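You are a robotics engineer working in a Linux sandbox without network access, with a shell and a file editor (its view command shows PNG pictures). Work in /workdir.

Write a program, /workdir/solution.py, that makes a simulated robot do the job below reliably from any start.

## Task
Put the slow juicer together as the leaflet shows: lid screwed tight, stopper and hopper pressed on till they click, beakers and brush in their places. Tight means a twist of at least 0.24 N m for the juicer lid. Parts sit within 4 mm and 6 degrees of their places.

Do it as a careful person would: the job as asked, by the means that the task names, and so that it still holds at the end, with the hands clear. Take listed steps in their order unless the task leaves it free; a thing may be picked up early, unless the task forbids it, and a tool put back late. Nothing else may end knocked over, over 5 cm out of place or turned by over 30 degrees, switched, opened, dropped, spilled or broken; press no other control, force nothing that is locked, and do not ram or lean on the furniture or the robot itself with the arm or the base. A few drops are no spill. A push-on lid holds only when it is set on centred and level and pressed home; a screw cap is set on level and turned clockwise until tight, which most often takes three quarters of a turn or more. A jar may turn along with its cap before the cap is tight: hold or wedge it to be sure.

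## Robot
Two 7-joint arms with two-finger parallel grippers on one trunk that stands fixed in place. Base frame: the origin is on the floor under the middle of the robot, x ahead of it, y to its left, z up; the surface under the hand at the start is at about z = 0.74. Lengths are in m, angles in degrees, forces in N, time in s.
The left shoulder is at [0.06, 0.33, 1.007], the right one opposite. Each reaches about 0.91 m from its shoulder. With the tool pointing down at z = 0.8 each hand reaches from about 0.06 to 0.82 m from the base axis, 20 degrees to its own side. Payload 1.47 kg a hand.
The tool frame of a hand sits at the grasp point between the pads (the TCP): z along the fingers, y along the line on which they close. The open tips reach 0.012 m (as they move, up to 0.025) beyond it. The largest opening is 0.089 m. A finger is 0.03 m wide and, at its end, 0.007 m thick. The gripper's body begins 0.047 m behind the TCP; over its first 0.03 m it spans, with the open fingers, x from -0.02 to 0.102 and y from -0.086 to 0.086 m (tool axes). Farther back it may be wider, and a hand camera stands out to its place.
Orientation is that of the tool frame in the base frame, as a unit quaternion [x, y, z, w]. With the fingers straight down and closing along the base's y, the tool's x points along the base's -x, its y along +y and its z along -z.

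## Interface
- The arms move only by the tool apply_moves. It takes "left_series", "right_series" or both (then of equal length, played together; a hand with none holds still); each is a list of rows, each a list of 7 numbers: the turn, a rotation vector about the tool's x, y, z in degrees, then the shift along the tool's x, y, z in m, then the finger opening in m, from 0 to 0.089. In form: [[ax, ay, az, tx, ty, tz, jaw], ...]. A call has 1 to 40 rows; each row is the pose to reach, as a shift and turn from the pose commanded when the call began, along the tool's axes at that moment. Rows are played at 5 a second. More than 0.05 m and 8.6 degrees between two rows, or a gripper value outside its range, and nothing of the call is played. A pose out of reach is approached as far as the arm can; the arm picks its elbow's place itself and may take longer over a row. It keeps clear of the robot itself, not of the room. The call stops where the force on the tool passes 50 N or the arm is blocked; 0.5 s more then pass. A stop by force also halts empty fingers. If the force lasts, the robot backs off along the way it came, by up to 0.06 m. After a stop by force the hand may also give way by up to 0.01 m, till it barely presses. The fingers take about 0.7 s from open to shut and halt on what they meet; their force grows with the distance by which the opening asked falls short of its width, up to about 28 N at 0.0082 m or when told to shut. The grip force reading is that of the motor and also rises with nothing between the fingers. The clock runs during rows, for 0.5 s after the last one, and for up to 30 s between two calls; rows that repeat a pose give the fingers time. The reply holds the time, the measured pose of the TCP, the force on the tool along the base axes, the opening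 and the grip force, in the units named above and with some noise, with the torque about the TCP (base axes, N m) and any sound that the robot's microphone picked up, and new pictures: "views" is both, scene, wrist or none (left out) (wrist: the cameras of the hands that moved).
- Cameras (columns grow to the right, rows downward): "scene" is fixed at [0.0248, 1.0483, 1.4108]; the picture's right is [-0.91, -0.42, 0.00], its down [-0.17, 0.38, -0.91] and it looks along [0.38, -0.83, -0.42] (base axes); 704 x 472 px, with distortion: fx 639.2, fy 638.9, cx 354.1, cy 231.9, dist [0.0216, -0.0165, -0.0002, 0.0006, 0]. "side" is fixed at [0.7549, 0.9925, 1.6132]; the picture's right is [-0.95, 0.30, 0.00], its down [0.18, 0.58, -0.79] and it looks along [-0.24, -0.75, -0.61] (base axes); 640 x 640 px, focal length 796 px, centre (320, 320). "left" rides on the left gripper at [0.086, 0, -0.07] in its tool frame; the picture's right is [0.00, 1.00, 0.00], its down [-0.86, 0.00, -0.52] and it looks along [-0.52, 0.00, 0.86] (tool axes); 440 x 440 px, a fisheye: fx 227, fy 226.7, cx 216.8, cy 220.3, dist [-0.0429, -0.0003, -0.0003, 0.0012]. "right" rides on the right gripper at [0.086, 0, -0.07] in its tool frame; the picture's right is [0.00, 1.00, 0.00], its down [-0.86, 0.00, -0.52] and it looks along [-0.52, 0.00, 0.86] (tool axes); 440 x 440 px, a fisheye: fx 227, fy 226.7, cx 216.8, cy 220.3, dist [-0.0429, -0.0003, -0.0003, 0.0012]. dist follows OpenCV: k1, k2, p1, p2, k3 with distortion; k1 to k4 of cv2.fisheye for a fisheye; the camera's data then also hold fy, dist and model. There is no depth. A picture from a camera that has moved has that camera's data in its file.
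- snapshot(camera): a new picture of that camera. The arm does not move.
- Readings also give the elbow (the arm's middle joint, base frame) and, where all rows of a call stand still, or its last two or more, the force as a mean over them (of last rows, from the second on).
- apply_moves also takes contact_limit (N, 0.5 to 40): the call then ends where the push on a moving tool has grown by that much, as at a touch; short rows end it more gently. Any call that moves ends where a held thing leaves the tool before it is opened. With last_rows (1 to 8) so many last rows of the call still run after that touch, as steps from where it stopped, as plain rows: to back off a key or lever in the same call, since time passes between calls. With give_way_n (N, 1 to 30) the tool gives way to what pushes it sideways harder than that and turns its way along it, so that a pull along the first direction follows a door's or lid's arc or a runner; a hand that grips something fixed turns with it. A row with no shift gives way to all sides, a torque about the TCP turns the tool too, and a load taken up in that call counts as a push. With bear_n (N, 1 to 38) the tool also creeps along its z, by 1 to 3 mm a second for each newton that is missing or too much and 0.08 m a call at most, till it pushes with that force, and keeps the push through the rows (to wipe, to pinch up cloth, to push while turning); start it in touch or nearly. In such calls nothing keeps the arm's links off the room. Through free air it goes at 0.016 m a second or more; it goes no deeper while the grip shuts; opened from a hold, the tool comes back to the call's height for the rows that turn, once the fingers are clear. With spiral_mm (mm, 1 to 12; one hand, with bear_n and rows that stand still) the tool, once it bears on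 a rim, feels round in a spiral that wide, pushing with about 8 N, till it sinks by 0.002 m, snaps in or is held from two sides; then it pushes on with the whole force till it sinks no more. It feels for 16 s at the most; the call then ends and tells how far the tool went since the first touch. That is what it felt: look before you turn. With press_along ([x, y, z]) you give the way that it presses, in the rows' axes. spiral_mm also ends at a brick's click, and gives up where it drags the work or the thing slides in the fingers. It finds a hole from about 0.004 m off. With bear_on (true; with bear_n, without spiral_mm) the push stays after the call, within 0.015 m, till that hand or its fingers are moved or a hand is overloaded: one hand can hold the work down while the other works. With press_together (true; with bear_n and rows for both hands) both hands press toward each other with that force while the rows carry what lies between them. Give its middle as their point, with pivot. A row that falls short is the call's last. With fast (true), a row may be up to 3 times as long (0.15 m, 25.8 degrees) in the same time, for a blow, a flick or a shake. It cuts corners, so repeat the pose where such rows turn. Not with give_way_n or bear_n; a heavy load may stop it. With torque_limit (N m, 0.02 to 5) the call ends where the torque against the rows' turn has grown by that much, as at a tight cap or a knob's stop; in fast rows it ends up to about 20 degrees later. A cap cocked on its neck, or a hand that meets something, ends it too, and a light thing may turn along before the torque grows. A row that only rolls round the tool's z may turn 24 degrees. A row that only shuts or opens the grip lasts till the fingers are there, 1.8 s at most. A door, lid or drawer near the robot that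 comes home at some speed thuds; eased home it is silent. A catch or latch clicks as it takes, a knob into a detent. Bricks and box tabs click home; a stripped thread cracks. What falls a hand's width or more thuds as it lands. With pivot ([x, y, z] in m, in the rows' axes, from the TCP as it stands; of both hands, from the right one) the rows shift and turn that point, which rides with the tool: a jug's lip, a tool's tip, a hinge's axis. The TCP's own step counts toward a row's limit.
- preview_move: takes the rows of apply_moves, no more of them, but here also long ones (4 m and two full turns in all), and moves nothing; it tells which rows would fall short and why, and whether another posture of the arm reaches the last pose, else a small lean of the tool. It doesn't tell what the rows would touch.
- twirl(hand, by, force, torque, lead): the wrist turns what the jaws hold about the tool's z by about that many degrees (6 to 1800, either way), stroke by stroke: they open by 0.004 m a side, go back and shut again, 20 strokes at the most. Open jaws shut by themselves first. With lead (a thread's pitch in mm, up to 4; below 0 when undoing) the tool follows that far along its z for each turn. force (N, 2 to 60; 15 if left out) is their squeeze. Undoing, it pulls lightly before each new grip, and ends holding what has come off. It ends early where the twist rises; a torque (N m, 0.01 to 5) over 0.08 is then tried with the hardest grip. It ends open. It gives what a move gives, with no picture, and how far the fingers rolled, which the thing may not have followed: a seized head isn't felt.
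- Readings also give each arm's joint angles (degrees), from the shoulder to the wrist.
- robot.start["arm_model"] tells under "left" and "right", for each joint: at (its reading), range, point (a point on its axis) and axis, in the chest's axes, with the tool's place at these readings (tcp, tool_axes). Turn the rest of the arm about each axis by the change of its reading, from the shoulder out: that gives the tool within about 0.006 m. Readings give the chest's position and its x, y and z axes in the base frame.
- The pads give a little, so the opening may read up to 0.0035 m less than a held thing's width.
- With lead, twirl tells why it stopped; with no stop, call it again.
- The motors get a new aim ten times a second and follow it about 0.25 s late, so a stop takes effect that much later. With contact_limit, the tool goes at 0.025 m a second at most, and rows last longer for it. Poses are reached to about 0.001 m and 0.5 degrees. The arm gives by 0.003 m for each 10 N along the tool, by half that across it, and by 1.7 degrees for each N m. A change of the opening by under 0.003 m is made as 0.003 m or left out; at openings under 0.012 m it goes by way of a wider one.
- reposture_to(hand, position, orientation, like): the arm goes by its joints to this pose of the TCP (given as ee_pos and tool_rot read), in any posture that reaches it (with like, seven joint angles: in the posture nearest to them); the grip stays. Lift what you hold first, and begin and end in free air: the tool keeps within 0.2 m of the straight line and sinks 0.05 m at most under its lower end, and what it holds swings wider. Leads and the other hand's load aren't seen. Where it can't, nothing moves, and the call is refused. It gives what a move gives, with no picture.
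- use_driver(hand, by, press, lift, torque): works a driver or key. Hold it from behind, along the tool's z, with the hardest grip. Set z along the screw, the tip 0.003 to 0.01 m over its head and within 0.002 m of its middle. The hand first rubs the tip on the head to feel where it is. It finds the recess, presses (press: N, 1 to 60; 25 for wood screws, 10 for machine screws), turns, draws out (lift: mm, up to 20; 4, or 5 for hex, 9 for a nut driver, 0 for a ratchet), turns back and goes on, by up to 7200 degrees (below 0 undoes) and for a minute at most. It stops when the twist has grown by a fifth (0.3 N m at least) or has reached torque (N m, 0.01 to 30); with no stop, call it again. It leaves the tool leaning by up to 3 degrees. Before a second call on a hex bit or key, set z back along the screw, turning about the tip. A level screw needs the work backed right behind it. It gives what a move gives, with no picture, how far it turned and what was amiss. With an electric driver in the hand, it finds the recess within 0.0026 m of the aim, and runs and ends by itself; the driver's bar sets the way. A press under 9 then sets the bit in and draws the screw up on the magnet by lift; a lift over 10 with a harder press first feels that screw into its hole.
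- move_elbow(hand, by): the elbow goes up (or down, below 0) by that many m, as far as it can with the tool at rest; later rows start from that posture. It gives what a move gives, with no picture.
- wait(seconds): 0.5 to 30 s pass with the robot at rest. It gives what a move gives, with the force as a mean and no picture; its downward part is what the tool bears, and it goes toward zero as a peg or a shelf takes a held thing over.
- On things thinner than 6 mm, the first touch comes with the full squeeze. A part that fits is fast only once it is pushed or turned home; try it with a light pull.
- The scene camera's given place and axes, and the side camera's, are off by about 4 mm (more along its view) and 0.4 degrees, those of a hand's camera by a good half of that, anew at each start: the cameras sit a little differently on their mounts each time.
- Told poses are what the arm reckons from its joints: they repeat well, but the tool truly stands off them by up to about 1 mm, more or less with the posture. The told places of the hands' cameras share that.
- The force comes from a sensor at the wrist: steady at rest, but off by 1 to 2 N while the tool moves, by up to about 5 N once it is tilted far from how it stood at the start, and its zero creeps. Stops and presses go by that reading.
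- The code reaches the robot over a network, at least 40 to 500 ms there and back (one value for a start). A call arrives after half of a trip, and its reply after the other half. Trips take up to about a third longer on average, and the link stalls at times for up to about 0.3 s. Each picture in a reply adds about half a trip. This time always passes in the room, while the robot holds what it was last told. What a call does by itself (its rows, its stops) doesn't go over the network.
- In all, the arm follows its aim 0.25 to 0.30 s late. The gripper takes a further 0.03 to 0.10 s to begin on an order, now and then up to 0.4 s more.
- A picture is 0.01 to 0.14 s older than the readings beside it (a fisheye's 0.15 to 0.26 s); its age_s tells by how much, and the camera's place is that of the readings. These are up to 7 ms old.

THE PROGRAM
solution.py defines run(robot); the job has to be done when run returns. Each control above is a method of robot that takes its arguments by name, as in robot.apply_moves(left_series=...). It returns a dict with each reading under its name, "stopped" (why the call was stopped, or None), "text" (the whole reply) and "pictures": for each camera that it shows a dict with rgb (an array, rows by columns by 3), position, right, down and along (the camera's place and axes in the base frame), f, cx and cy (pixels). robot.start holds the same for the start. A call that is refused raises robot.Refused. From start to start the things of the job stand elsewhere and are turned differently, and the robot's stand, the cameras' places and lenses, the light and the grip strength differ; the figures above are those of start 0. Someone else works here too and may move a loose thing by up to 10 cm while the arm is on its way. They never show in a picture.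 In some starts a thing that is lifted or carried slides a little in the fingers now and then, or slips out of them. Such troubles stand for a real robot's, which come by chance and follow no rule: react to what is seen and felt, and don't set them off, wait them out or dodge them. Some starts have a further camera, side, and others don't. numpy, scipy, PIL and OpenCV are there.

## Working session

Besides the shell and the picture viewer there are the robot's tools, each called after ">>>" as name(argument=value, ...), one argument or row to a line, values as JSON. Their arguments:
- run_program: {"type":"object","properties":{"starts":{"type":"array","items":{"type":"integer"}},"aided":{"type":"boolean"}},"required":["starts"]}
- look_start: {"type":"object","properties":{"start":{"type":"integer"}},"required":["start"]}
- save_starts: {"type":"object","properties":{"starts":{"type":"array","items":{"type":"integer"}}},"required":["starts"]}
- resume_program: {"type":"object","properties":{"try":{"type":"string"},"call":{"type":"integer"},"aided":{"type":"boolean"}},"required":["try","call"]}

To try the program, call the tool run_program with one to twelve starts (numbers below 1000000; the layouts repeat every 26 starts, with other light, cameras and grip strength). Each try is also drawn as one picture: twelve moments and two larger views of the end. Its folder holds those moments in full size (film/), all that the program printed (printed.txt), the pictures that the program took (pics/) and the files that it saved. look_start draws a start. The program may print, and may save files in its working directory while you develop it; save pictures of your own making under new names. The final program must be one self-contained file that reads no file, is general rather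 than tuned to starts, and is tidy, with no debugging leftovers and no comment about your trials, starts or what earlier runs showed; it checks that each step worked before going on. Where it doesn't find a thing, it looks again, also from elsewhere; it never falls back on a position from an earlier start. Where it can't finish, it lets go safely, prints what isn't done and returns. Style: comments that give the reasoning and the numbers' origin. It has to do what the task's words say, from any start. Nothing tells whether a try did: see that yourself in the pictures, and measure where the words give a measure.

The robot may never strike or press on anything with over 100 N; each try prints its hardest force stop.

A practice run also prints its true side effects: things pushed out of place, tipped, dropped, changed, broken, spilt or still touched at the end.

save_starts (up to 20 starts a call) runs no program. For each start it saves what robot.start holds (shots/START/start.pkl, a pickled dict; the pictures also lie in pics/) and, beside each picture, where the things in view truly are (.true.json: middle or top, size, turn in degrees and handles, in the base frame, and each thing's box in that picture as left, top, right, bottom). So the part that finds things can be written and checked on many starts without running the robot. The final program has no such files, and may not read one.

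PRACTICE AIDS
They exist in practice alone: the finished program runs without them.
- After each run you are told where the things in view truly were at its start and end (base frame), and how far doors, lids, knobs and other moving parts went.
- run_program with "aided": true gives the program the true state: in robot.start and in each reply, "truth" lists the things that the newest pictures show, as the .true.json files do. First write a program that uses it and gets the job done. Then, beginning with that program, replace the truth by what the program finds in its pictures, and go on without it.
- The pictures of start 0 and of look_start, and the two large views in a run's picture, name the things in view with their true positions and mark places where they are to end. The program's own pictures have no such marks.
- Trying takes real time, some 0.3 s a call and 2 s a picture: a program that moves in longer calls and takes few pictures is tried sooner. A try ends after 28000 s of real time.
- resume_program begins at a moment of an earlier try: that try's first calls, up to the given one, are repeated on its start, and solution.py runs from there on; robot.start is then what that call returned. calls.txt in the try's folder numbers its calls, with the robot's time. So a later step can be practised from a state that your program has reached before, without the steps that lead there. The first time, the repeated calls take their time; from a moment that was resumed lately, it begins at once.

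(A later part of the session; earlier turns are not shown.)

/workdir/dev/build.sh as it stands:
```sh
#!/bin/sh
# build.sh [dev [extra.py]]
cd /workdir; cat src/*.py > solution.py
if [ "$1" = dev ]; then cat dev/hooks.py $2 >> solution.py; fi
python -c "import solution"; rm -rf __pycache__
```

>>> resume_program(
  try="055_start411",
  call=307,
)

```text
start 411: the program ran to its end; ended at 684 s after 0 calls; force stops 1, the hardest at 50 N; side effects: sj hopper is still touched; picture: runs/056_start411/film.png
truly, at the start (base frame, m): juicer base middle [0.587, -0.025, 0.815], turned -93.0 degrees; juice beaker middle [0.753, -0.037, 0.775], turned 28.0 degrees; pulp beaker middle [0.447, -0.222, 0.775], turned 60.0 degrees; foam sieve middle [0.332, 0.01, 0.753], turned 136.0 degrees; juicing bowl middle [0.504, 0.246, 0.771], turned 171.0 degrees; wiper frame middle [0.388, -0.382, 0.77], turned 71.0 degrees; strainer cone middle [0.567, -0.249, 0.775], turned -105.0 degrees; auger middle [0.729, -0.17, 0.782], turned 98.0 degrees; food pusher middle [0.743, -0.402, 0.788], turned 135.0 degrees; cleaning brush middle [0.468, -0.055, 0.748], turned 6.0 degrees; spout stopper middle [0.756, 0.151, 0.751], turned -126.0 degrees; juicer lid middle [0.624, -0.381, 0.787], turned 94.0 degrees; juicer hopper middle [0.703, 0.245, 0.761], turned 31.0 degrees
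truly, at the end (base frame, m): juicer base middle [0.587, -0.025, 0.815], turned -93.0 degrees; juice beaker middle [0.591, 0.072, 0.787], turned -77.0 degrees; pulp beaker middle [0.584, -0.121, 0.787], turned 81.0 degrees; foam sieve middle [0.591, 0.071, 0.817], turned 103.0 degrees; juicing bowl middle [0.597, -0.023, 0.876], turned -93.0 degrees; wiper frame middle [0.585, -0.023, 0.888], turned 88.0 degrees; strainer cone middle [0.587, -0.024, 0.893], turned -93.0 degrees; auger middle [0.586, -0.023, 0.903], turned 115.0 degrees; food pusher middle [0.743, -0.402, 0.788], turned 135.0 degrees; cleaning brush middle [0.468, -0.055, 0.748], turned 6.0 degrees; spout stopper middle [0.591, 0.05, 0.878], turned -158.0 degrees; juicer lid middle [0.587, -0.024, 0.944], turned -43.0 degrees; juicer hopper middle [0.588, -0.023, 0.999], turned 30.0 degrees; feeder flower middle [0.485, 0.415, 0.746], turned -44.0 degrees; juicer leaflet middle [0.914, -0.03, 0.873], turned -90.0 degrees; feeder flower middle [0.485, 0.485, 0.746], turned -67.0 degrees
time: 683.9
right_ee_pos: [0.5865, -0.0224, 1.0201]
right_tool_rot: [0.88, 0.475, 0.014, -0.002]
right_wrist_force: [-5.5, -1.8, 27.6]
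right_mean force: [-4.72, -1.82, 21.69]
right_torque: [-0.22, 0.41, -0.08]
right_width: 0.03
right_gripper_force: 6.1
right_joint angles: [38.6, 26.8, -11.8, 73.3, 5.7, 78.9, -29.6]
right_elbow: [0.206, -0.2269, 1.2451]
right joints allow a turn about the tool's z of: [220.0, -150.0]
heard: snap
stops so far: 1, the hardest at 50 N
```

```bash
cd /workdir && dev/build.sh && md5sum solution.py
```

```text
c7551b8d4d74f7365a14cfe4ddf99aab  solution.py
```

>>> run_program(
  starts=[417,418,419,420,421,422],
)

```text
start 417: the program ran to its end; ended at 908 s after 352 calls; force stops 0; side effects: none; picture: runs/057_start417/film.png
truly, at the start (base frame, m): juicer base middle [0.583, -0.023, 0.815], turned -86.0 degrees; juice beaker middle [0.34, 0.05, 0.775], turned -180.0 degrees; pulp beaker middle [0.518, -0.39, 0.775], turned 49.0 degrees; foam sieve middle [0.439, 0.154, 0.753], turned -87.0 degrees; juicing bowl middle [0.594, 0.265, 0.771], turned -114.0 degrees; wiper frame middle [0.423, -0.207, 0.77], turned -175.0 degrees; strainer cone middle [0.544, -0.282, 0.775], turned -105.0 degrees; auger middle [0.737, -0.066, 0.782], turned 125.0 degrees; food pusher middle [0.764, -0.229, 0.788], turned 143.0 degrees; cleaning brush middle [0.428, 0.027, 0.748], turned 3.0 degrees; spout stopper middle [0.635, -0.198, 0.751], turned -42.0 degrees; juicer lid middle [0.758, -0.363, 0.787], turned 84.0 degrees; juicer hopper middle [0.852, 0.253, 0.761], turned -97.0 degrees; feeder flower middle [0.485, 0.415, 0.746], turned -44.0 degrees; bee guard middle [0.555, 0.415, 0.748], turned 90.0 degrees; feeder flower middle [0.485, 0.485, 0.746], turned -67.0 degrees
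truly, at the end (base frame, m): juicer base middle [0.583, -0.023, 0.815], turned -86.0 degrees; juice beaker middle [0.577, 0.073, 0.787], turned 155.0 degrees; pulp beaker middle [0.59, -0.119, 0.787], turned 98.0 degrees; foam sieve middle [0.577, 0.074, 0.817], turned -99.0 degrees; juicing bowl middle [0.593, -0.02, 0.876], turned -86.0 degrees; wiper frame middle [0.584, -0.022, 0.888], turned -175.0 degrees; strainer cone middle [0.583, -0.022, 0.893], turned -95.0 degrees; auger middle [0.581, -0.022, 0.903], turned 121.0 degrees; food pusher middle [0.583, -0.022, 0.998], turned 145.0 degrees; cleaning brush middle [0.532, -0.082, 0.808], turned -88.0 degrees; spout stopper middle [0.578, 0.052, 0.878], turned -5.0 degrees; juicer lid middle [0.584, -0.022, 0.944], turned -93.0 degrees; juicer hopper middle [0.584, -0.022, 0.999], turned -90.0 degrees; feeder flower middle [0.485, 0.415, 0.746], turned -44.0 degrees; feeder flower middle [0.485, 0.485, 0.746], turned -67.0 degrees; bee guard middle [0.555, 0.415, 0.748], turned 90.0 degrees
The juicer is put together.

start 418: the program ran to its end; ended at 942 s after 392 calls; force stops 0; side effects: none; picture: runs/057_start418/film.png
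truly, at the start (base frame, m): juicer base middle [0.59, -0.03, 0.815], turned -90.0 degrees; juice beaker middle [0.424, 0.244, 0.775], turned 60.0 degrees; pulp beaker middle [0.367, -0.167, 0.775], turned -138.0 degrees; foam sieve middle [0.366, 0.06, 0.753], turned 1.0 degrees; juicing bowl middle [0.638, 0.248, 0.771], turned -88.0 degrees; wiper frame middle [0.369, -0.385, 0.77], turned 26.0 degrees; strainer cone middle [0.566, -0.268, 0.775], turned -98.0 degrees; auger middle [0.746, 0.034, 0.782], turned 70.0 degrees; food pusher middle [0.723, -0.253, 0.788], turned 131.0 degrees; cleaning brush middle [0.457, 0.049, 0.748], turned 24.0 degrees; spout stopper middle [0.494, 0.257, 0.751], turned -94.0 degrees; juicer lid middle [0.724, -0.391, 0.787], turned 82.0 degrees; juicer hopper middle [0.76, 0.185, 0.761], turned 90.0 degrees; feeder flower middle [0.485, 0.415, 0.746], turned -44.0 degrees; bee guard middle [0.555, 0.415, 0.748], turned 90.0 degrees; bee guard middle [0.625, 0.415, 0.748], turned 90.0 degrees
truly, at the end (base frame, m): juicer base middle [0.59, -0.03, 0.815], turned -90.0 degrees; juice beaker middle [0.59, 0.065, 0.787], turned 76.0 degrees; pulp beaker middle [0.59, -0.126, 0.787], turned -169.0 degrees; foam sieve middle [0.59, 0.065, 0.817], turned -18.0 degrees; juicing bowl middle [0.601, -0.028, 0.876], turned -89.0 degrees; wiper frame middle [0.591, -0.03, 0.888], turned 3.0 degrees; strainer cone middle [0.591, -0.03, 0.893], turned -91.0 degrees; auger middle [0.59, -0.029, 0.903], turned 67.0 degrees; food pusher middle [0.592, -0.03, 0.998], turned 135.0 degrees; cleaning brush middle [0.533, -0.086, 0.808], turned -93.0 degrees; spout stopper middle [0.59, 0.044, 0.878], turned -92.0 degrees; juicer lid middle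 [0.591, -0.03, 0.944], turned -101.0 degrees; juicer hopper middle [0.591, -0.03, 0.999], turned 95.0 degrees; feeder flower middle [0.485, 0.415, 0.746], turned -44.0 degrees; feeder flower middle [0.485, 0.485, 0.746], turned -67.0 degrees; bee guard middle [0.555, 0.415, 0.748], turned 90.0 degrees
Setback: the fingers missed the wiper frame
Setback: the wiper frame is not where it was
The juicer is put together.

start 419: the program ran to its end; ended at 973 s after 363 calls; force stops 0; side effects: none; picture: runs/057_start419/film.png
truly, at the start (base frame, m): juicer base middle [0.594, -0.018, 0.815], turned -90.0 degrees; juice beaker middle [0.309, 0.176, 0.775], turned 174.0 degrees; pulp beaker middle [0.587, -0.221, 0.775], turned 118.0 degrees; foam sieve middle [0.424, 0.2, 0.753], turned -132.0 degrees; juicing bowl middle [0.614, 0.255, 0.771], turned -83.0 degrees; wiper frame middle [0.463, -0.38, 0.77], turned 85.0 degrees; strainer cone middle [0.306, -0.194, 0.775], turned 51.0 degrees; auger middle [0.743, -0.169, 0.782], turned 13.0 degrees; food pusher middle [0.609, -0.353, 0.788], turned -167.0 degrees; cleaning brush middle [0.426, -0.009, 0.748], turned 34.0 degrees; spout stopper middle [0.72, 0.076, 0.751], turned -80.0 degrees; juicer lid middle [0.802, -0.373, 0.787], turned -95.0 degrees; juicer hopper middle [0.751, 0.2, 0.761], turned 91.0 degrees
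truly, at the end (base frame, m): juicer base middle [0.594, -0.018, 0.815], turned -90.0 degrees; juice beaker middle [0.594, 0.078, 0.787], turned -157.0 degrees; pulp beaker middle [0.595, -0.113, 0.787], turned 116.0 degrees; foam sieve middle [0.594, 0.077, 0.817], turned -148.0 degrees; juicing bowl middle [0.605, -0.016, 0.876], turned -90.0 degrees; wiper frame middle [0.595, -0.018, 0.888], turned 89.0 degrees; strainer cone middle [0.595, -0.018, 0.893], turned 55.0 degrees; auger middle [0.596, -0.017, 0.903], turned 20.0 degrees; food pusher middle [0.595, -0.017, 0.998], turned -166.0 degrees; cleaning brush middle [0.538, -0.075, 0.808], turned -91.0 degrees; spout stopper middle [0.595, 0.057, 0.878], turned -109.0 degrees; juicer lid middle [0.595, -0.017, 0.944], turned 78.0 degrees; juicer hopper middle [0.595, -0.017, 0.999], turned 91.0 degrees; feeder flower middle [0.485, 0.415, 0.746], turned -44.0 degrees; feeder flower middle [0.485, 0.485, 0.746], turned -67.0 degrees; bee guard middle [0.555, 0.415, 0.748], turned 90.0 degrees
Setback: the strainer cone is not where it was
The juicer is put together.

start 420: the program ran to its end; ended at 862 s after 362 calls; force stops 0; side effects: none; picture: runs/057_start420/film.png
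truly, at the start (base frame, m): juicer base middle [0.643, 0.028, 0.815], turned 9.0 degrees; juice beaker middle [0.382, -0.055, 0.775], turned 95.0 degrees; pulp beaker middle [0.42, -0.159, 0.775], turned -46.0 degrees; foam sieve middle [0.433, 0.235, 0.753], turned 129.0 degrees; juicing bowl middle [0.645, 0.236, 0.771], turned -90.0 degrees; wiper frame middle [0.401, -0.294, 0.77], turned -146.0 degrees; strainer cone middle [0.554, -0.263, 0.775], turned 140.0 degrees; auger middle [0.512, -0.148, 0.782], turned -178.0 degrees; food pusher middle [0.769, -0.302, 0.788], turned -118.0 degrees; cleaning brush middle [0.449, -0.005, 0.748], turned 13.0 degrees; spout stopper middle [0.519, 0.311, 0.751], turned -9.0 degrees; juicer lid middle [0.711, -0.415, 0.787], turned -7.0 degrees; juicer hopper middle [0.76, 0.185, 0.761], turned 90.0 degrees; feeder flower middle [0.485, 0.415, 0.746], turned -44.0 degrees; bee guard middle [0.555, 0.415, 0.748], turned 90.0 degrees; bee guard middle [0.625, 0.415, 0.748], turned 90.0 degrees
truly, at the end (base frame, m): juicer base middle [0.643, 0.028, 0.815], turned 9.0 degrees; juice beaker middle [0.549, 0.014, 0.787], turned 105.0 degrees; pulp beaker middle [0.738, 0.043, 0.787], turned -37.0 degrees; foam sieve middle [0.549, 0.014, 0.817], turned -178.0 degrees; juicing bowl middle [0.639, 0.037, 0.876], turned 8.0 degrees; wiper frame middle [0.64, 0.028, 0.888], turned -79.0 degrees; strainer cone middle [0.642, 0.028, 0.893], turned -169.0 degrees; auger middle [0.641, 0.028, 0.903], turned 180.0 degrees; food pusher middle [0.643, 0.028, 0.998], turned -125.0 degrees; cleaning brush middle [0.707, -0.019, 0.808], turned 7.0 degrees; spout stopper middle [0.568, 0.017, 0.878], turned -61.0 degrees; juicer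 lid middle [0.642, 0.028, 0.944], turned -142.0 degrees; juicer hopper middle [0.642, 0.028, 0.999], turned 95.0 degrees; feeder flower middle [0.485, 0.415, 0.746], turned -44.0 degrees; feeder flower middle [0.485, 0.485, 0.746], turned -67.0 degrees; bee guard middle [0.555, 0.415, 0.748], turned 90.0 degrees
The juicer is put together.

start 421: the program ran to its end; ended at 1019 s after 427 calls; force stops 0; side effects: none; picture: runs/057_start421/film.png
truly, at the start (base frame, m): juicer base middle [0.584, -0.023, 0.815], turned 85.0 degrees; juice beaker middle [0.333, -0.1, 0.775], turned 53.0 degrees; pulp beaker middle [0.426, -0.286, 0.775], turned 108.0 degrees; foam sieve middle [0.467, 0.262, 0.753], turned 28.0 degrees; juicing bowl middle [0.652, 0.251, 0.771], turned -95.0 degrees; wiper frame middle [0.449, -0.405, 0.77], turned -156.0 degrees; strainer cone middle [0.567, -0.256, 0.775], turned -108.0 degrees; auger middle [0.703, -0.252, 0.782], turned -99.0 degrees; food pusher middle [0.764, -0.359, 0.788], turned -115.0 degrees; cleaning brush middle [0.428, -0.043, 0.748], turned -6.0 degrees; spout stopper middle [0.423, 0.116, 0.751], turned 51.0 degrees; juicer lid middle [0.606, -0.394, 0.787], turned -83.0 degrees; juicer hopper middle [0.833, 0.294, 0.761], turned -77.0 degrees; feeder flower middle [0.485, 0.415, 0.746], turned -44.0 degrees; bee guard middle [0.555, 0.415, 0.748], turned 90.0 degrees; feeder flower middle [0.485, 0.485, 0.746], turned -67.0 degrees
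truly, at the end (base frame, m): juicer base middle [0.584, -0.023, 0.815], turned 85.0 degrees; juice beaker middle [0.575, -0.118, 0.787], turned 61.0 degrees; pulp beaker middle [0.593, 0.072, 0.787], turned 143.0 degrees; foam sieve middle [0.575, -0.118, 0.817], turned -2.0 degrees; juicing bowl middle [0.574, -0.023, 0.876], turned 86.0 degrees; wiper frame middle [0.583, -0.021, 0.888], turned 176.0 degrees; strainer cone middle [0.583, -0.022, 0.893], turned -94.0 degrees; auger middle [0.584, -0.024, 0.903], turned -71.0 degrees; food pusher middle [0.584, -0.023, 0.998], turned -121.0 degrees; cleaning brush middle [0.645, 0.028, 0.808], turned 84.0 degrees; spout stopper middle [0.578, -0.096, 0.878], turned 32.0 degrees; juicer lid middle [0.583, -0.022, 0.945], turned 111.0 degrees; juicer hopper middle [0.583, -0.022, 0.999], turned -84.0 degrees; feeder flower middle [0.485, 0.415, 0.746], turned -44.0 degrees; feeder flower middle [0.485, 0.485, 0.746], turned -67.0 degrees; bee guard middle [0.555, 0.415, 0.748], turned 90.0 degrees
Setback: the strainer cone is not where it was
The juicer is put together.

start 422: the program ran to its end; ended at 951 s after 390 calls; force stops 0; side effects: none; picture: runs/057_start422/film.png
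truly, at the start (base frame, m): juicer base middle [0.603, -0.027, 0.815], turned -93.0 degrees; juice beaker middle [0.421, 0.136, 0.775], turned -96.0 degrees; pulp beaker middle [0.403, -0.254, 0.775], turned -39.0 degrees; foam sieve middle [0.369, 0.029, 0.753], turned -7.0 degrees; juicing bowl middle [0.573, 0.27, 0.771], turned -99.0 degrees; wiper frame middle [0.559, -0.323, 0.77], turned 61.0 degrees; strainer cone middle [0.38, -0.12, 0.775], turned 82.0 degrees; auger middle [0.743, -0.1, 0.782], turned -84.0 degrees; food pusher middle [0.752, -0.237, 0.788], turned 79.0 degrees; cleaning brush middle [0.476, -0.033, 0.748], turned 3.0 degrees; spout stopper middle [0.764, -0.016, 0.751], turned 172.0 degrees; juicer lid middle [0.709, -0.417, 0.787], turned 1.0 degrees; juicer hopper middle [0.723, 0.189, 0.761], turned 97.0 degrees; feeder flower middle [0.485, 0.415, 0.746], turned -44.0 degrees; bee guard middle [0.555, 0.415, 0.748], turned 90.0 degrees; bee guard middle [0.625, 0.415, 0.748], turned 90.0 degrees
truly, at the end (base frame, m): juicer base middle [0.603, -0.027, 0.815], turned -93.0 degrees; juice beaker middle [0.608, 0.068, 0.787], turned -125.0 degrees; pulp beaker middle [0.598, -0.124, 0.787], turned -21.0 degrees; foam sieve middle [0.608, 0.068, 0.817], turned -13.0 degrees; juicing bowl middle [0.614, -0.026, 0.876], turned -92.0 degrees; wiper frame middle [0.604, -0.027, 0.888], turned 89.0 degrees; strainer cone middle [0.603, -0.028, 0.893], turned 74.0 degrees; auger middle [0.604, -0.029, 0.903], turned -85.0 degrees; food pusher middle [0.605, -0.028, 0.998], turned 78.0 degrees; cleaning brush middle [0.544, -0.081, 0.808], turned -103.0 degrees; spout stopper middle [0.607, 0.046, 0.878], turned -100.0 degrees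; juicer lid middle [0.604, -0.028, 0.944], turned -166.0 degrees; juicer hopper middle [0.604, -0.028, 0.999], turned 95.0 degrees; feeder flower middle [0.485, 0.415, 0.746], turned -44.0 degrees; feeder flower middle [0.485, 0.485, 0.746], turned -67.0 degrees; bee guard middle [0.555, 0.415, 0.748], turned 90.0 degrees
Setback: the spout stopper slipped out of the fingers
The juicer is put together.
```

```bash
cd /workdir; md5sum solution.py; ls runs/057_start422 runs/057_start422/pics | tail -40; cat runs/057_start422/printed.txt | tail -40; wc -l src/*
```

```text
c7551b8d4d74f7365a14cfe4ddf99aab  solution.py
302_right.json
302_right.png
310_right.json
310_right.png
314_right.json
314_right.png
321_left.json
321_left.png
324_left.json
324_left.png
330_left.json
330_left.png
338_left.json
338_left.png
344_right.json
344_right.png
356_right.json
356_right.png
362_right.json
362_right.png
368_right.json
368_right.png
376_right.json
376_right.png
382_left.json
382_left.png
385_left.json
385_left.png
391_left.json
391_left.png
399_left.json
399_left.png
413_right.json
413_right.png
424_left.json
424_left.png
427_left.json
427_left.png
433_right.json
433_right.png
Setback: the spout stopper slipped out of the fingers
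The juicer is put together.
   301 src/10_geometry.py
   155 src/20_body.py
   160 src/30_parts.py
   258 src/40_sight.py
   255 src/45_search.py
   109 src/50_world.py
   267 src/60_arm.py
   230 src/65_plans.py
   321 src/68_scout.py
   377 src/70_job.py
  2433 total
```

```bash
cd /workdir; grep -n "brush" src/70_job* | head -80
```

```text
25:        self.faced = False                # whether the brush stands the right way round
159:            # The slender brush shows its tilt only to 9 degrees, more than its socket's play, so
268:    def turn_brush(self, grip, tools, angle):
269:        """Turn the standing brush by an angle with one of these tool poses, if a hand can."""
285:    def face_brush(self):
286:        """The socket takes the brush any way round; the leaflet has its bristles to the back.
296:                    self.turn_brush(*grip, np.clip(-wrong, -most, most))
328:        """Set the brush straight, and look the whole juicer over from three sides."""
330:        self.face_brush()
372:            undone = "turning the brush's bristles to the back"
```

```bash
cd /workdir; cat src/70_job*; cat src/50_world*
```

```text
# ---------------------------------------------------------------------------
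# The job
# ---------------------------------------------------------------------------

TRIES = 12                                # for each part
TOUCH = 4                                 # N; the force reading wanders by 2 N on the move
FEEL = 2 * MM                             # a row this short ends gently at a touch
LID_TORQUE = 0.38                         # N m: the 0.24 asked for, and half as much again
LID_PITCH = 4                             # mm a turn: the lid sinks 2 mm in its half turn


class Job:
    def __init__(self, robot):
        self.robot, self.world = robot, World()
        self.arms = [Arm(robot, side, self.world) for side in ("left", "right")]
        self.arms[0].other, self.arms[1].other = self.arms[::-1]
        self.planner = Planner(self.world, self.arms)
        self.scout = Scout(self.world, self.arms, self.planner)
        self.fasteners = {STOPPER: self.press_stopper, LID: self.screw_lid,
                          HOPPER: self.press_hopper}
        self.fumbles = 0                  # tries at taking a part where it lies
        self.misses = 0                   # tries at putting a part with the present grip
        self.faced = False                # whether the brush stands the right way round

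    # -- taking and letting go

    def enter(self, arm, tool):
        """Bring the open fingers round a part, feeling for anything in their way."""
        if not arm.move(tool @ shift(z=-BACK), tool, contact_limit=TOUCH + 2):
            arm.move(arm.aim @ shift(z=-BACK))
            raise Setback("the fingers met something")

    def leave(self, arm, jaw):
        if arm.held:
            self.world.at[arm.held], arm.held = arm.T @ arm.hold, None
        arm.set_jaw(jaw)
        back = arm.aim @ shift(z=-BACK)
        if not arm.move(back, step=0.012):            # a call also ends where the fingers come free
            arm.move(back, contact_limit=TOUCH)

    def lift(self, part, option):
        world, grip = self.world, option.grip
        arm, k = self.planner.begin([option], grip.open)
        view = arm.look()
        self.scout.check_base(view)
        self.scout.confirm(view, part, 6)
        if not self.scout.review([view], but=part):
            raise Setback("something has been moved")
        self.fumbles += 1
        back = world.at[part] @ grip.tools[k] @ shift(z=-BACK)
        if apart(back, arm.aim)[0] > 0.03:
            arm.move(back, contact_limit=TOUCH + 2)
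            self.scout.confirm(arm.look(), part, 4)
        self.enter(arm, world.at[part] @ grip.tools[k])
        arm.set_jaw(0)
        if not max(grip.width - 7 * MM, grip.width / 2) < arm.width < grip.width + 7 * MM:
            self.leave(arm, grip.open)
            raise Setback(f"the fingers missed the {part.name}")
        T = world.at.pop(part)
        arm.held, arm.grip, arm.hold = part, grip, inverse(arm.T) @ T
        self.fumbles = self.misses = 0
        arm.move(shift(z=rise_from(part, T)) @ arm.aim, step=7 * MM)
        return arm

    def rake(self, part):
        """Draw a low part that is hard to get at out into the open. Tells whether a hand could."""
        if part.solid.lowest(self.world.at[part]) > TABLE + 0.015:
            return False
        self.fumbles = 0
        paths, cost = self.planner.rakes(part)
        if options := self.planner.options(paths, cost, self.arms):
            arm, k = self.planner.begin(options, 0)
            first, last = paths[k, 2:4]
            self.enter(arm, first)
            arm.move(last, step=4 * MM, contact_limit=TOUCH + 2)
            self.world.lose(part, pose((arm.T - first)[:3, 3]) @ self.world.at[part])
            self.leave(arm, 0)
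        return bool(options)

    def take(self, part):
        """Take a part so that it can go on its seat, setting it down for new grips if need be."""
        world = self.world
        for _ in range(3):
            option, place = (None, None) if world.buried(part) else self.planner.first_move(part)
            if (option is None or self.fumbles > 1) and self.rake(part):
                raise Setback(f"the {part.name} had to be drawn clear")
            if option is None:
                world.lose(part, world.at[part])
                break
            arm = self.lift(part, option)
            if place is None:
                return arm
            self.set_aside(arm, [place])
            self.find_lost(part)
        raise Setback(f"no hand can get at the {part.name}")

    def hover(self, arm, target, spin_cost, height):
        """Carry the held part to a height over a target. Gives the spin chosen, or None."""
        planner, tools = self.planner, target @ SPINS @ inverse(arm.hold)
        paths, cost = planner.grip_visits(arm.held, arm.grip, target, shift(z=2 * MM) @ tools)
        paths[:, -1] = shift(z=height) @ tools
        # It is better if the camera sees the spot where the part has to go in.
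        eyes = carry(paths[:, -1], CAMERA_AT)[:, 0]
        mouth = target[:3, 3] + (arm.held.meets + 2 * MM) * UP
        paths, cost = paths[:, ::-1], cost + spin_cost + 3 * self.world.hiders(mouth, eyes)
        if not (options := planner.options(paths, cost, [arm])):
            return None
        arm.other.rest()
        k, way = planner.carriage(arm, paths, cost, [option.index for option in options])
        if way is None:
            _, k = planner.begin(options, 0)
        elif not arm.move(*way, contact_limit=2 * TOUCH):
            arm.move(shift(z=LOW) @ arm.aim)
            self.scout.check_base(arm.look())
            raise Setback(f"the {arm.held.name} met something on its way")
        return SPINS[k]

    def set_aside(self, arm, places=()):
        """Lay the held part down as it would rest, or else as it hangs from an upright hand."""
        part, hanging = arm.held, POINT_DOWN @ arm.hold
        hanging = shift(z=TABLE + max(tip_depth(0), -part.solid.lowest(hanging))) @ hanging
        for place in (*places, *self.world.places_aside(part, hanging)):
            target = shift(z=SET_DOWN) @ place
            spin = self.hover(arm, target, aside_costs(part, place), LOW - SET_DOWN)
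            if spin is not None:
                self.scout.see_held(arm, arm.look())
                tool = place @ spin @ inverse(arm.hold)
                arm.move(shift(z=0.02) @ tool, shift(z=-0.01) @ tool,
                         step=FEEL, contact_limit=TOUCH)
                self.leave(arm, arm.grip.open)
                self.world.at[part] = place @ spin
                if is_lying(place):                   # it may roll or topple
                    self.world.lose(part, place @ spin)
                return
        raise Setback(f"no way to set the {part.name} down")

    def put(self, arm):
        world, part = self.world, arm.held

        def target():
            return shift(z=part.proud + part.drop) @ world.seat(part)

        def tool():
            return target() @ spin @ inverse(arm.hold)

        def stuck(by=3.5 * MM):
            return arm.T[2, 3] - tool()[2, 3] > by

        self.misses += 1
        free = part.free - part.drop
        for _ in range(3):
            spin = self.hover(arm, target(), spin_costs(part), free)
            if spin is None:
                raise Setback(f"the {part.name} sits askew in the fingers")
            before, hold, view = tool(), arm.hold, arm.look()
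            self.scout.see_held(arm, view)
            # The slender brush shows its tilt only to 9 degrees, more than its socket's play, so
            # its place in the grip is trusted until it is plainly seen or felt to be wrong.
            if part is BRUSH and self.misses == 1 and apart(hold, arm.hold)[1] < 9:
                arm.hold = hold
                self.scout.check_base(view)
                break
            # Part and host are measured in one picture, so the camera's own error drops out.
            self.scout.confirm(view, part.host, 2)
            if np.less(apart(before, tool()), (4 * MM, 4)).all():
                break
        arm.clicked = False
        arm.move(shift(z=free - 8 * MM) @ tool())
        if arm.move(shift(z=part.meets - part.drop + 6 * MM) @ tool(), contact_limit=TOUCH):
            arm.move(shift(z=0 if part.drop else -5 * MM) @ tool(), step=FEEL, contact_limit=TOUCH)
        if stuck() and not stuck(15 * MM):            # it may only have slid in the fingers
            self.scout.see_held(arm, arm.look())
        if stuck():
            arm.bear_down(4)
        if stuck():
            arm.bear_down(6, spiral_mm=4)
        # A part that jams half way in for the second time may settle once the fingers let go.
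        if stuck() and (self.misses < 2 or stuck(part.meets / 2)):
            arm.move(shift(z=free + tool()[2, 3] - arm.T[2, 3]) @ arm.aim, step=0.008)
            raise Setback(f"the {part.name} does not go down")
        if arm.clicked:
            world.fastened |= {part} & {STOPPER, HOPPER}
        self.leave(arm, arm.grip.open)
        self.scout.check_place([arm.look()], part, self.scout.resting_place(part) @ spin)

    # -- fastening

    def touch(self, arm, tool):
        arm.move(shift(z=0.012) @ tool, contact_limit=TOUCH)
        if arm.move(shift(z=-8 * MM) @ tool, step=FEEL, contact_limit=TOUCH - 1):
            self.leave(arm, arm.jaw)
            raise Setback("the fingertips found nothing to press on")

    def press_home(self, arm, tool):
        """Press harder until it clicks, by small steps lest it slam; push fits take up to 35 N."""
        arm.clicked = False
        self.touch(arm, tool)
        for newtons in range(10, 39, 4):
            if not arm.clicked:
                arm.bear_down(newtons)
        self.leave(arm, arm.jaw)
        if not arm.clicked:
            raise Setback("no click was heard")

    def press_stopper(self):
        """The spout overhangs the base, so the other hand holds the bowl's far side down."""
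        planner = self.planner
        presses, press_cost = planner.touch_visits(STOPPER, ON_STOPPER)
        holds, hold_cost = planner.touch_visits(BOWL, ON_BOWL)
        hold_cost -= ON_BOWL.tools[:, 0, 3] / 0.02              # the longer the lever, the better
        pairs = []
        for press in planner.options(presses, press_cost, self.arms):
            helpers = planner.options(holds, hold_cost, [press.arm.other], press.q)
            pairs += [(press, hold) for hold in helpers[:1]]
            if len(pairs) == 8:
                break
        if not pairs:
            raise Setback("there is no room for both hands")
        press, hold = min(pairs, key=lambda pair: pair[0].cost + pair[1].cost)
        planner.begin([hold], 0)
        press.arm.set_jaw(0)
        if not press.arm.travel(press.q):
            raise Setback("the second hand has no clear way")
        self.touch(hold.arm, holds[hold.index, 2])
        try:
            # 38 N at 22 mm outside the bowl's foot is matched by 15 N even at its side.
            hold.arm.bear_down(15, bear_on=True)
            self.press_home(press.arm, presses[press.index, 2])
        finally:
            self.leave(hold.arm, 0)
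        return press.arm

    def press_hopper(self):
        paths, cost = self.planner.touch_visits(HOPPER, IN_HOPPER)
        arm, k = self.planner.begin(self.planner.options(paths, cost, self.arms), IN_HOPPER.jaw)
        self.scout.confirm(arm.look(), HOPPER, 2)
        self.press_home(arm, self.world.at[HOPPER] @ IN_HOPPER.tools[k])
        return arm

    def twirl_lid(self, *angles, **thread):
        """Turn the lid by its chute, while the base's fork holds the bowl. Gives the replies."""
        grip, replies = LID.grips[0], []
        tools = grip.tools[grip.rank == 0]                      # those along the lid's axis
        paths = visits(self.world.at[LID] @ tools, grip.open)
        options = self.planner.options(paths, np.zeros(len(paths)), self.arms)
        arm, k = self.planner.begin(options, grip.open)
        self.scout.confirm(arm.look(), LID, 2)
        self.enter(arm, self.world.at[LID] @ tools[k])
        for angle in angles:
            arm.call("twirl", None, hand=arm.side, by=angle, **thread)
            replies.append(arm.text)
        arm.jaw = arm.width
        self.leave(arm, grip.open)
        return arm, replies

    def screw_lid(self):
        """A second turn tries the twist once more with a fresh grip, after any play has gone."""
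        arm, (first, second) = self.twirl_lid(720, 45, torque=LID_TORQUE, lead=LID_PITCH)
        self.world.fastened.add(LID)
        # The thread takes half a turn; a lid that binds within a quarter is cocked.
        if "rose to the torque" not in second or float(re.search(r"rolled: (\S+)", first)[1]) < 90:
            self.world.fitted.discard(LID)
            raise Setback("the lid did not screw down tight")
        return arm

    def turn_brush(self, grip, tools, angle):
        """Turn the standing brush by an angle with one of these tool poses, if a hand can."""
        T, arc = self.world.at[BRUSH], np.array([turn("z", angle * k / 4) for k in range(1, 5)])
        turned = T @ arc @ tools[:, None]
        way_in, way_out = visits(T @ tools, grip.open)[:, :3], turned[:, -1:] @ shift(z=-BACK)
        paths = np.hstack([way_in, turned, way_out])
        cost = self.planner.hand_cost(BRUSH, paths, grip.open, grip.open)
        if options := self.planner.options(paths, cost, self.arms):
            arm, k = self.planner.begin(options, grip.open)
            self.enter(arm, paths[k, 2])
            arm.set_jaw(0)
            arm.move(*paths[k, 3:-1], contact_limit=2 * TOUCH)
            T = T @ turn("z", yaw_of(inverse(T) @ arm.T @ inverse(tools[k])))
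            self.leave(arm, grip.open)
            self.scout.check_place([arm.look()], BRUSH, T)
        return bool(options)

    def face_brush(self):
        """The socket takes the brush any way round; the leaflet has its bristles to the back.

        It is turned in the longest strokes that there is room for, and most gently by its
        head, with the pads on the flat sides.
        """
        grips = (BRUSH_HEAD, BRUSH_HEAD.tools[::6]), (BRUSH.grips[0], BRUSH.grips[0].tools)
        for _ in range(20):                           # enough for half a turn in the shortest ones
            wrong = yaw_of(inverse(self.world.seat(BRUSH)) @ self.world.at[BRUSH])
            self.faced = abs(wrong) < ALLOWED_TURN
            if abs(wrong) < ALLOWED_TURN / 2 or not any(
                    self.turn_brush(*grip, np.clip(-wrong, -most, most))
                    for most, grip in product((105, 40, 20, 10), grips)):
                break

    # -- the whole

    def find_lost(self, needed):
        """Any lost part may be in the way. One sought in vain is left until it is needed."""
        for part in (BASE, *STEPS):
            urgent = part in (BASE, needed) or part not in self.world.missing
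            if part in self.world.lost and urgent:
                self.scout.hunt(part)

    def assemble(self, part):
        """One try at bringing a part home, from whatever state things are in."""
        world = self.world
        self.find_lost(part)
        holder = next((arm for arm in self.arms if arm.held), None)
        if holder and (holder.held is not part or self.misses >= 2):
            holder = self.set_aside(holder)
            self.find_lost(part)
        if part not in world.fitted:
            if part is LID and part in world.fastened:
                self.twirl_lid(-360, lead=-LID_PITCH)
            world.fastened.discard(part)
            self.put(holder or self.take(part))
        if part in self.fasteners and part not in world.fastened:
            arm = self.fasteners[part]()
            world.fastened.add(part)
            self.scout.check_place([arm.look()], part, shift(z=-part.proud) @ world.at[part])

    def finish(self):
        """Set the brush straight, and look the whole juicer over from three sides."""
        self.find_lost(BASE)
        self.face_brush()
        views = []
        for _ in range(3):
            views = self.scout.look_at(self.world.spots(), views)
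        self.scout.inspect(views)

    def undone(self):
        return [part for part in STEPS if part not in self.world.fitted
                or part in self.fasteners and part not in self.world.fastened]

    def attempt(self, action, *arguments):
        """Tells whether the action went through."""
        try:
            action(*arguments)
        except Exception as setback:      # whatever it is: try again, and let go in the end
            print(f"Setback: {setback}")
            return False
        return True

    def work(self):
        """Always the first step that is not done, until all are or one has used up its tries."""
        tries = Counter()
        while tries[part := next(iter(self.undone()), None)] < TRIES:
            if not tries[part]:
                self.planner.tried = []
            self.planner.whim = max(0, tries[part] - 1)
            tries[part] += 1
            if part:
                self.attempt(self.assemble, part)
            elif self.attempt(self.finish):
                break

    def run(self):
        if any(self.attempt(self.scout.survey) for _ in range(3)):
            self.work()
        for arm in 3 * self.arms:
            if arm.held:
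                self.attempt(self.set_aside, arm)
        for arm in self.arms:
            self.attempt(arm.rest)
        undone = ", ".join(part.name for part in self.undone())
        if not undone and not self.faced:
            undone = "turning the brush's bristles to the back"
        print(f"Not done: {undone}" if undone else "The juicer is put together.")


def run(robot):
    Job(robot).run()


# ---------------------------------------------------------------------------
# What is known of the room
# ---------------------------------------------------------------------------

AMPLE = 0.03                              # more clearance than this is worth nothing more
SHEET = Solid(Block((0, 306), (-205, 205), (-8, 0)))              # x runs up the sheet
LEAFLET = Solid(*SHEET.pieces, Block((0, 220), (-205, 205), (-120, 0), sharp=False))    # and stand
LEAFLET_LEAN = turn("y", -60)
# Tall things to keep off, with y from the wall: a door post, and the leaflet of another kit.
FIXTURES = (Solid(Block((80, 200), (-50, 15), (0, 900))),
            Solid(Block((790, 1000), (990, 1400), (0, 280))))


class Setback(Exception):
    """A step did not go as planned; look again and have another try."""


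class Poses(dict):
    """A step that needs the pose of a lost part is put off until that part is found."""

    def __missing__(self, part):
        raise Setback(f"the {part.name} is lost")


class World:
    def __init__(self):
        self.at = Poses()                 # the pose of each part that is neither held nor lost
        self.lost = {}                    # where a lost part was last known to be
        self.missing = set()              # lost parts that have been looked for in vain
        self.fitted = set()               # the base, and the parts that are in their places on it
        self.fastened = set()             # those that have clicked home or been screwed tight
        self.wall = None                  # y of the wall on the right
        self.leaflet = None

    def things(self, without=None):
        return [(part.solid, T) for part, T in self.at.items() if part is not without]

    def spots(self):
        return np.vstack([carry(T, part.spots) for part, T in self.at.items()] + [np.zeros((0, 3))])

    def seat(self, part):
        return self.at[part.host] @ part.place

    def guests(self, part):
        return [guest for guest in self.fitted if guest.host is part]

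    def move(self, part, T):
        """A part is seen at T; what sits on it has come along."""
        before = self.lost.pop(part) if part in self.lost else self.at[part]
        for guest in self.guests(part):
            self.move(guest, T @ inverse(before) @ self.at[guest])
        self.at[part] = T
        self.missing.discard(part)

    def lose(self, part, T):
        self.at.pop(part, None)
        self.fitted.discard(part)
        self.lost[part] = T

    def buried(self, part):
        """Whether another part lies in the way of lifting this one."""
        rises = np.linspace(0.01, 0.04 + part.free, 8)[:, None, None] * UP
        swept = carry(self.at[part], part.body.points) + rises
        return any((solid.distance(carry(inverse(T), swept)) < -3 * MM).any()
                   for other, T in self.at.items()
                   if other is not part and (solid := other.solid).lowest(T) > swept[0, :, 2].min())

    def hiders(self, point, eyes):
        """How many parts hide a point from each eye."""
        count = np.zeros(len(eyes))
        for solid, T in self.things():
            local = carry(inverse(T), np.vstack([point, eyes]))
            count += solid.hides(np.tile(local[0], (len(eyes), 1)), local[1:])
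        return count

    def gaps(self, middles, radii, *without):
        """Clearance of each ball. What is known less well counts as that much thicker."""
        radii = np.broadcast_to(radii, middles.shape[:-1])
        gaps = np.minimum(middles[..., 2] - TABLE, middles[..., 1] - self.wall - 6 * MM) - radii
        things = [(part.solid, T, 0 if part in self.fitted else 3 * MM)
                  for part, T in self.at.items() if part not in without]
        if sought := [part for part in self.lost if part not in self.missing]:
            # A lost part may be anywhere near where it was, or lie on top of the juicer.
            things += [(part.solid, self.lost[part], 0.06) for part in sought]
            things += [(part.solid, shift(z=0.07) @ self.at[part], 0.02) for part in self.fitted]
        things += [(solid, standing(0, self.wall), 6 * MM) for solid in FIXTURES]
        if self.leaflet is not None:
            things.append((LEAFLET, self.leaflet, 6 * MM))
        for solid, T, doubt in things:
            away = middles - carry(T, solid.middle)[0]
            near = np.einsum("...i,...i", away, away) < (solid.size + radii + doubt + AMPLE) ** 2
            if near.any():
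                distance = solid.distance(carry(inverse(T), middles[near]))
                gaps[near] = np.minimum(gaps[near], distance - radii[near] - doubt)
        return np.minimum(gaps, AMPLE)

    def hand_gap(self, tools, balls, *without):
        return self.gaps(carry(tools, balls[:, :3]), balls[:, 3], *without).min(-1)

    def places_aside(self, part, *more_lays):
        """Poses on a clear patch of the table before each arm in which a part can be left."""
        taken = np.vstack([carry(T, solid.points) for solid, T in self.things(part)])[:, :2]
        room = KDTree(taken).query(TABLE_SPOTS[:, :2])[0].clip(None, part.solid.size + 0.07)
        spots = [TABLE_SPOTS[np.argmax(room - 2 * norm(TABLE_SPOTS[:, :2] - (0.43, y)) ** 2)]
                 for y in (0.18, -0.18)]
        return [shift(*spot[:2]) @ spin @ rest for rest in (*part.lays, *more_lays)
                for spot in spots for spin in (SPINS[::4] if is_lying(rest) else SPINS[:1])]
```

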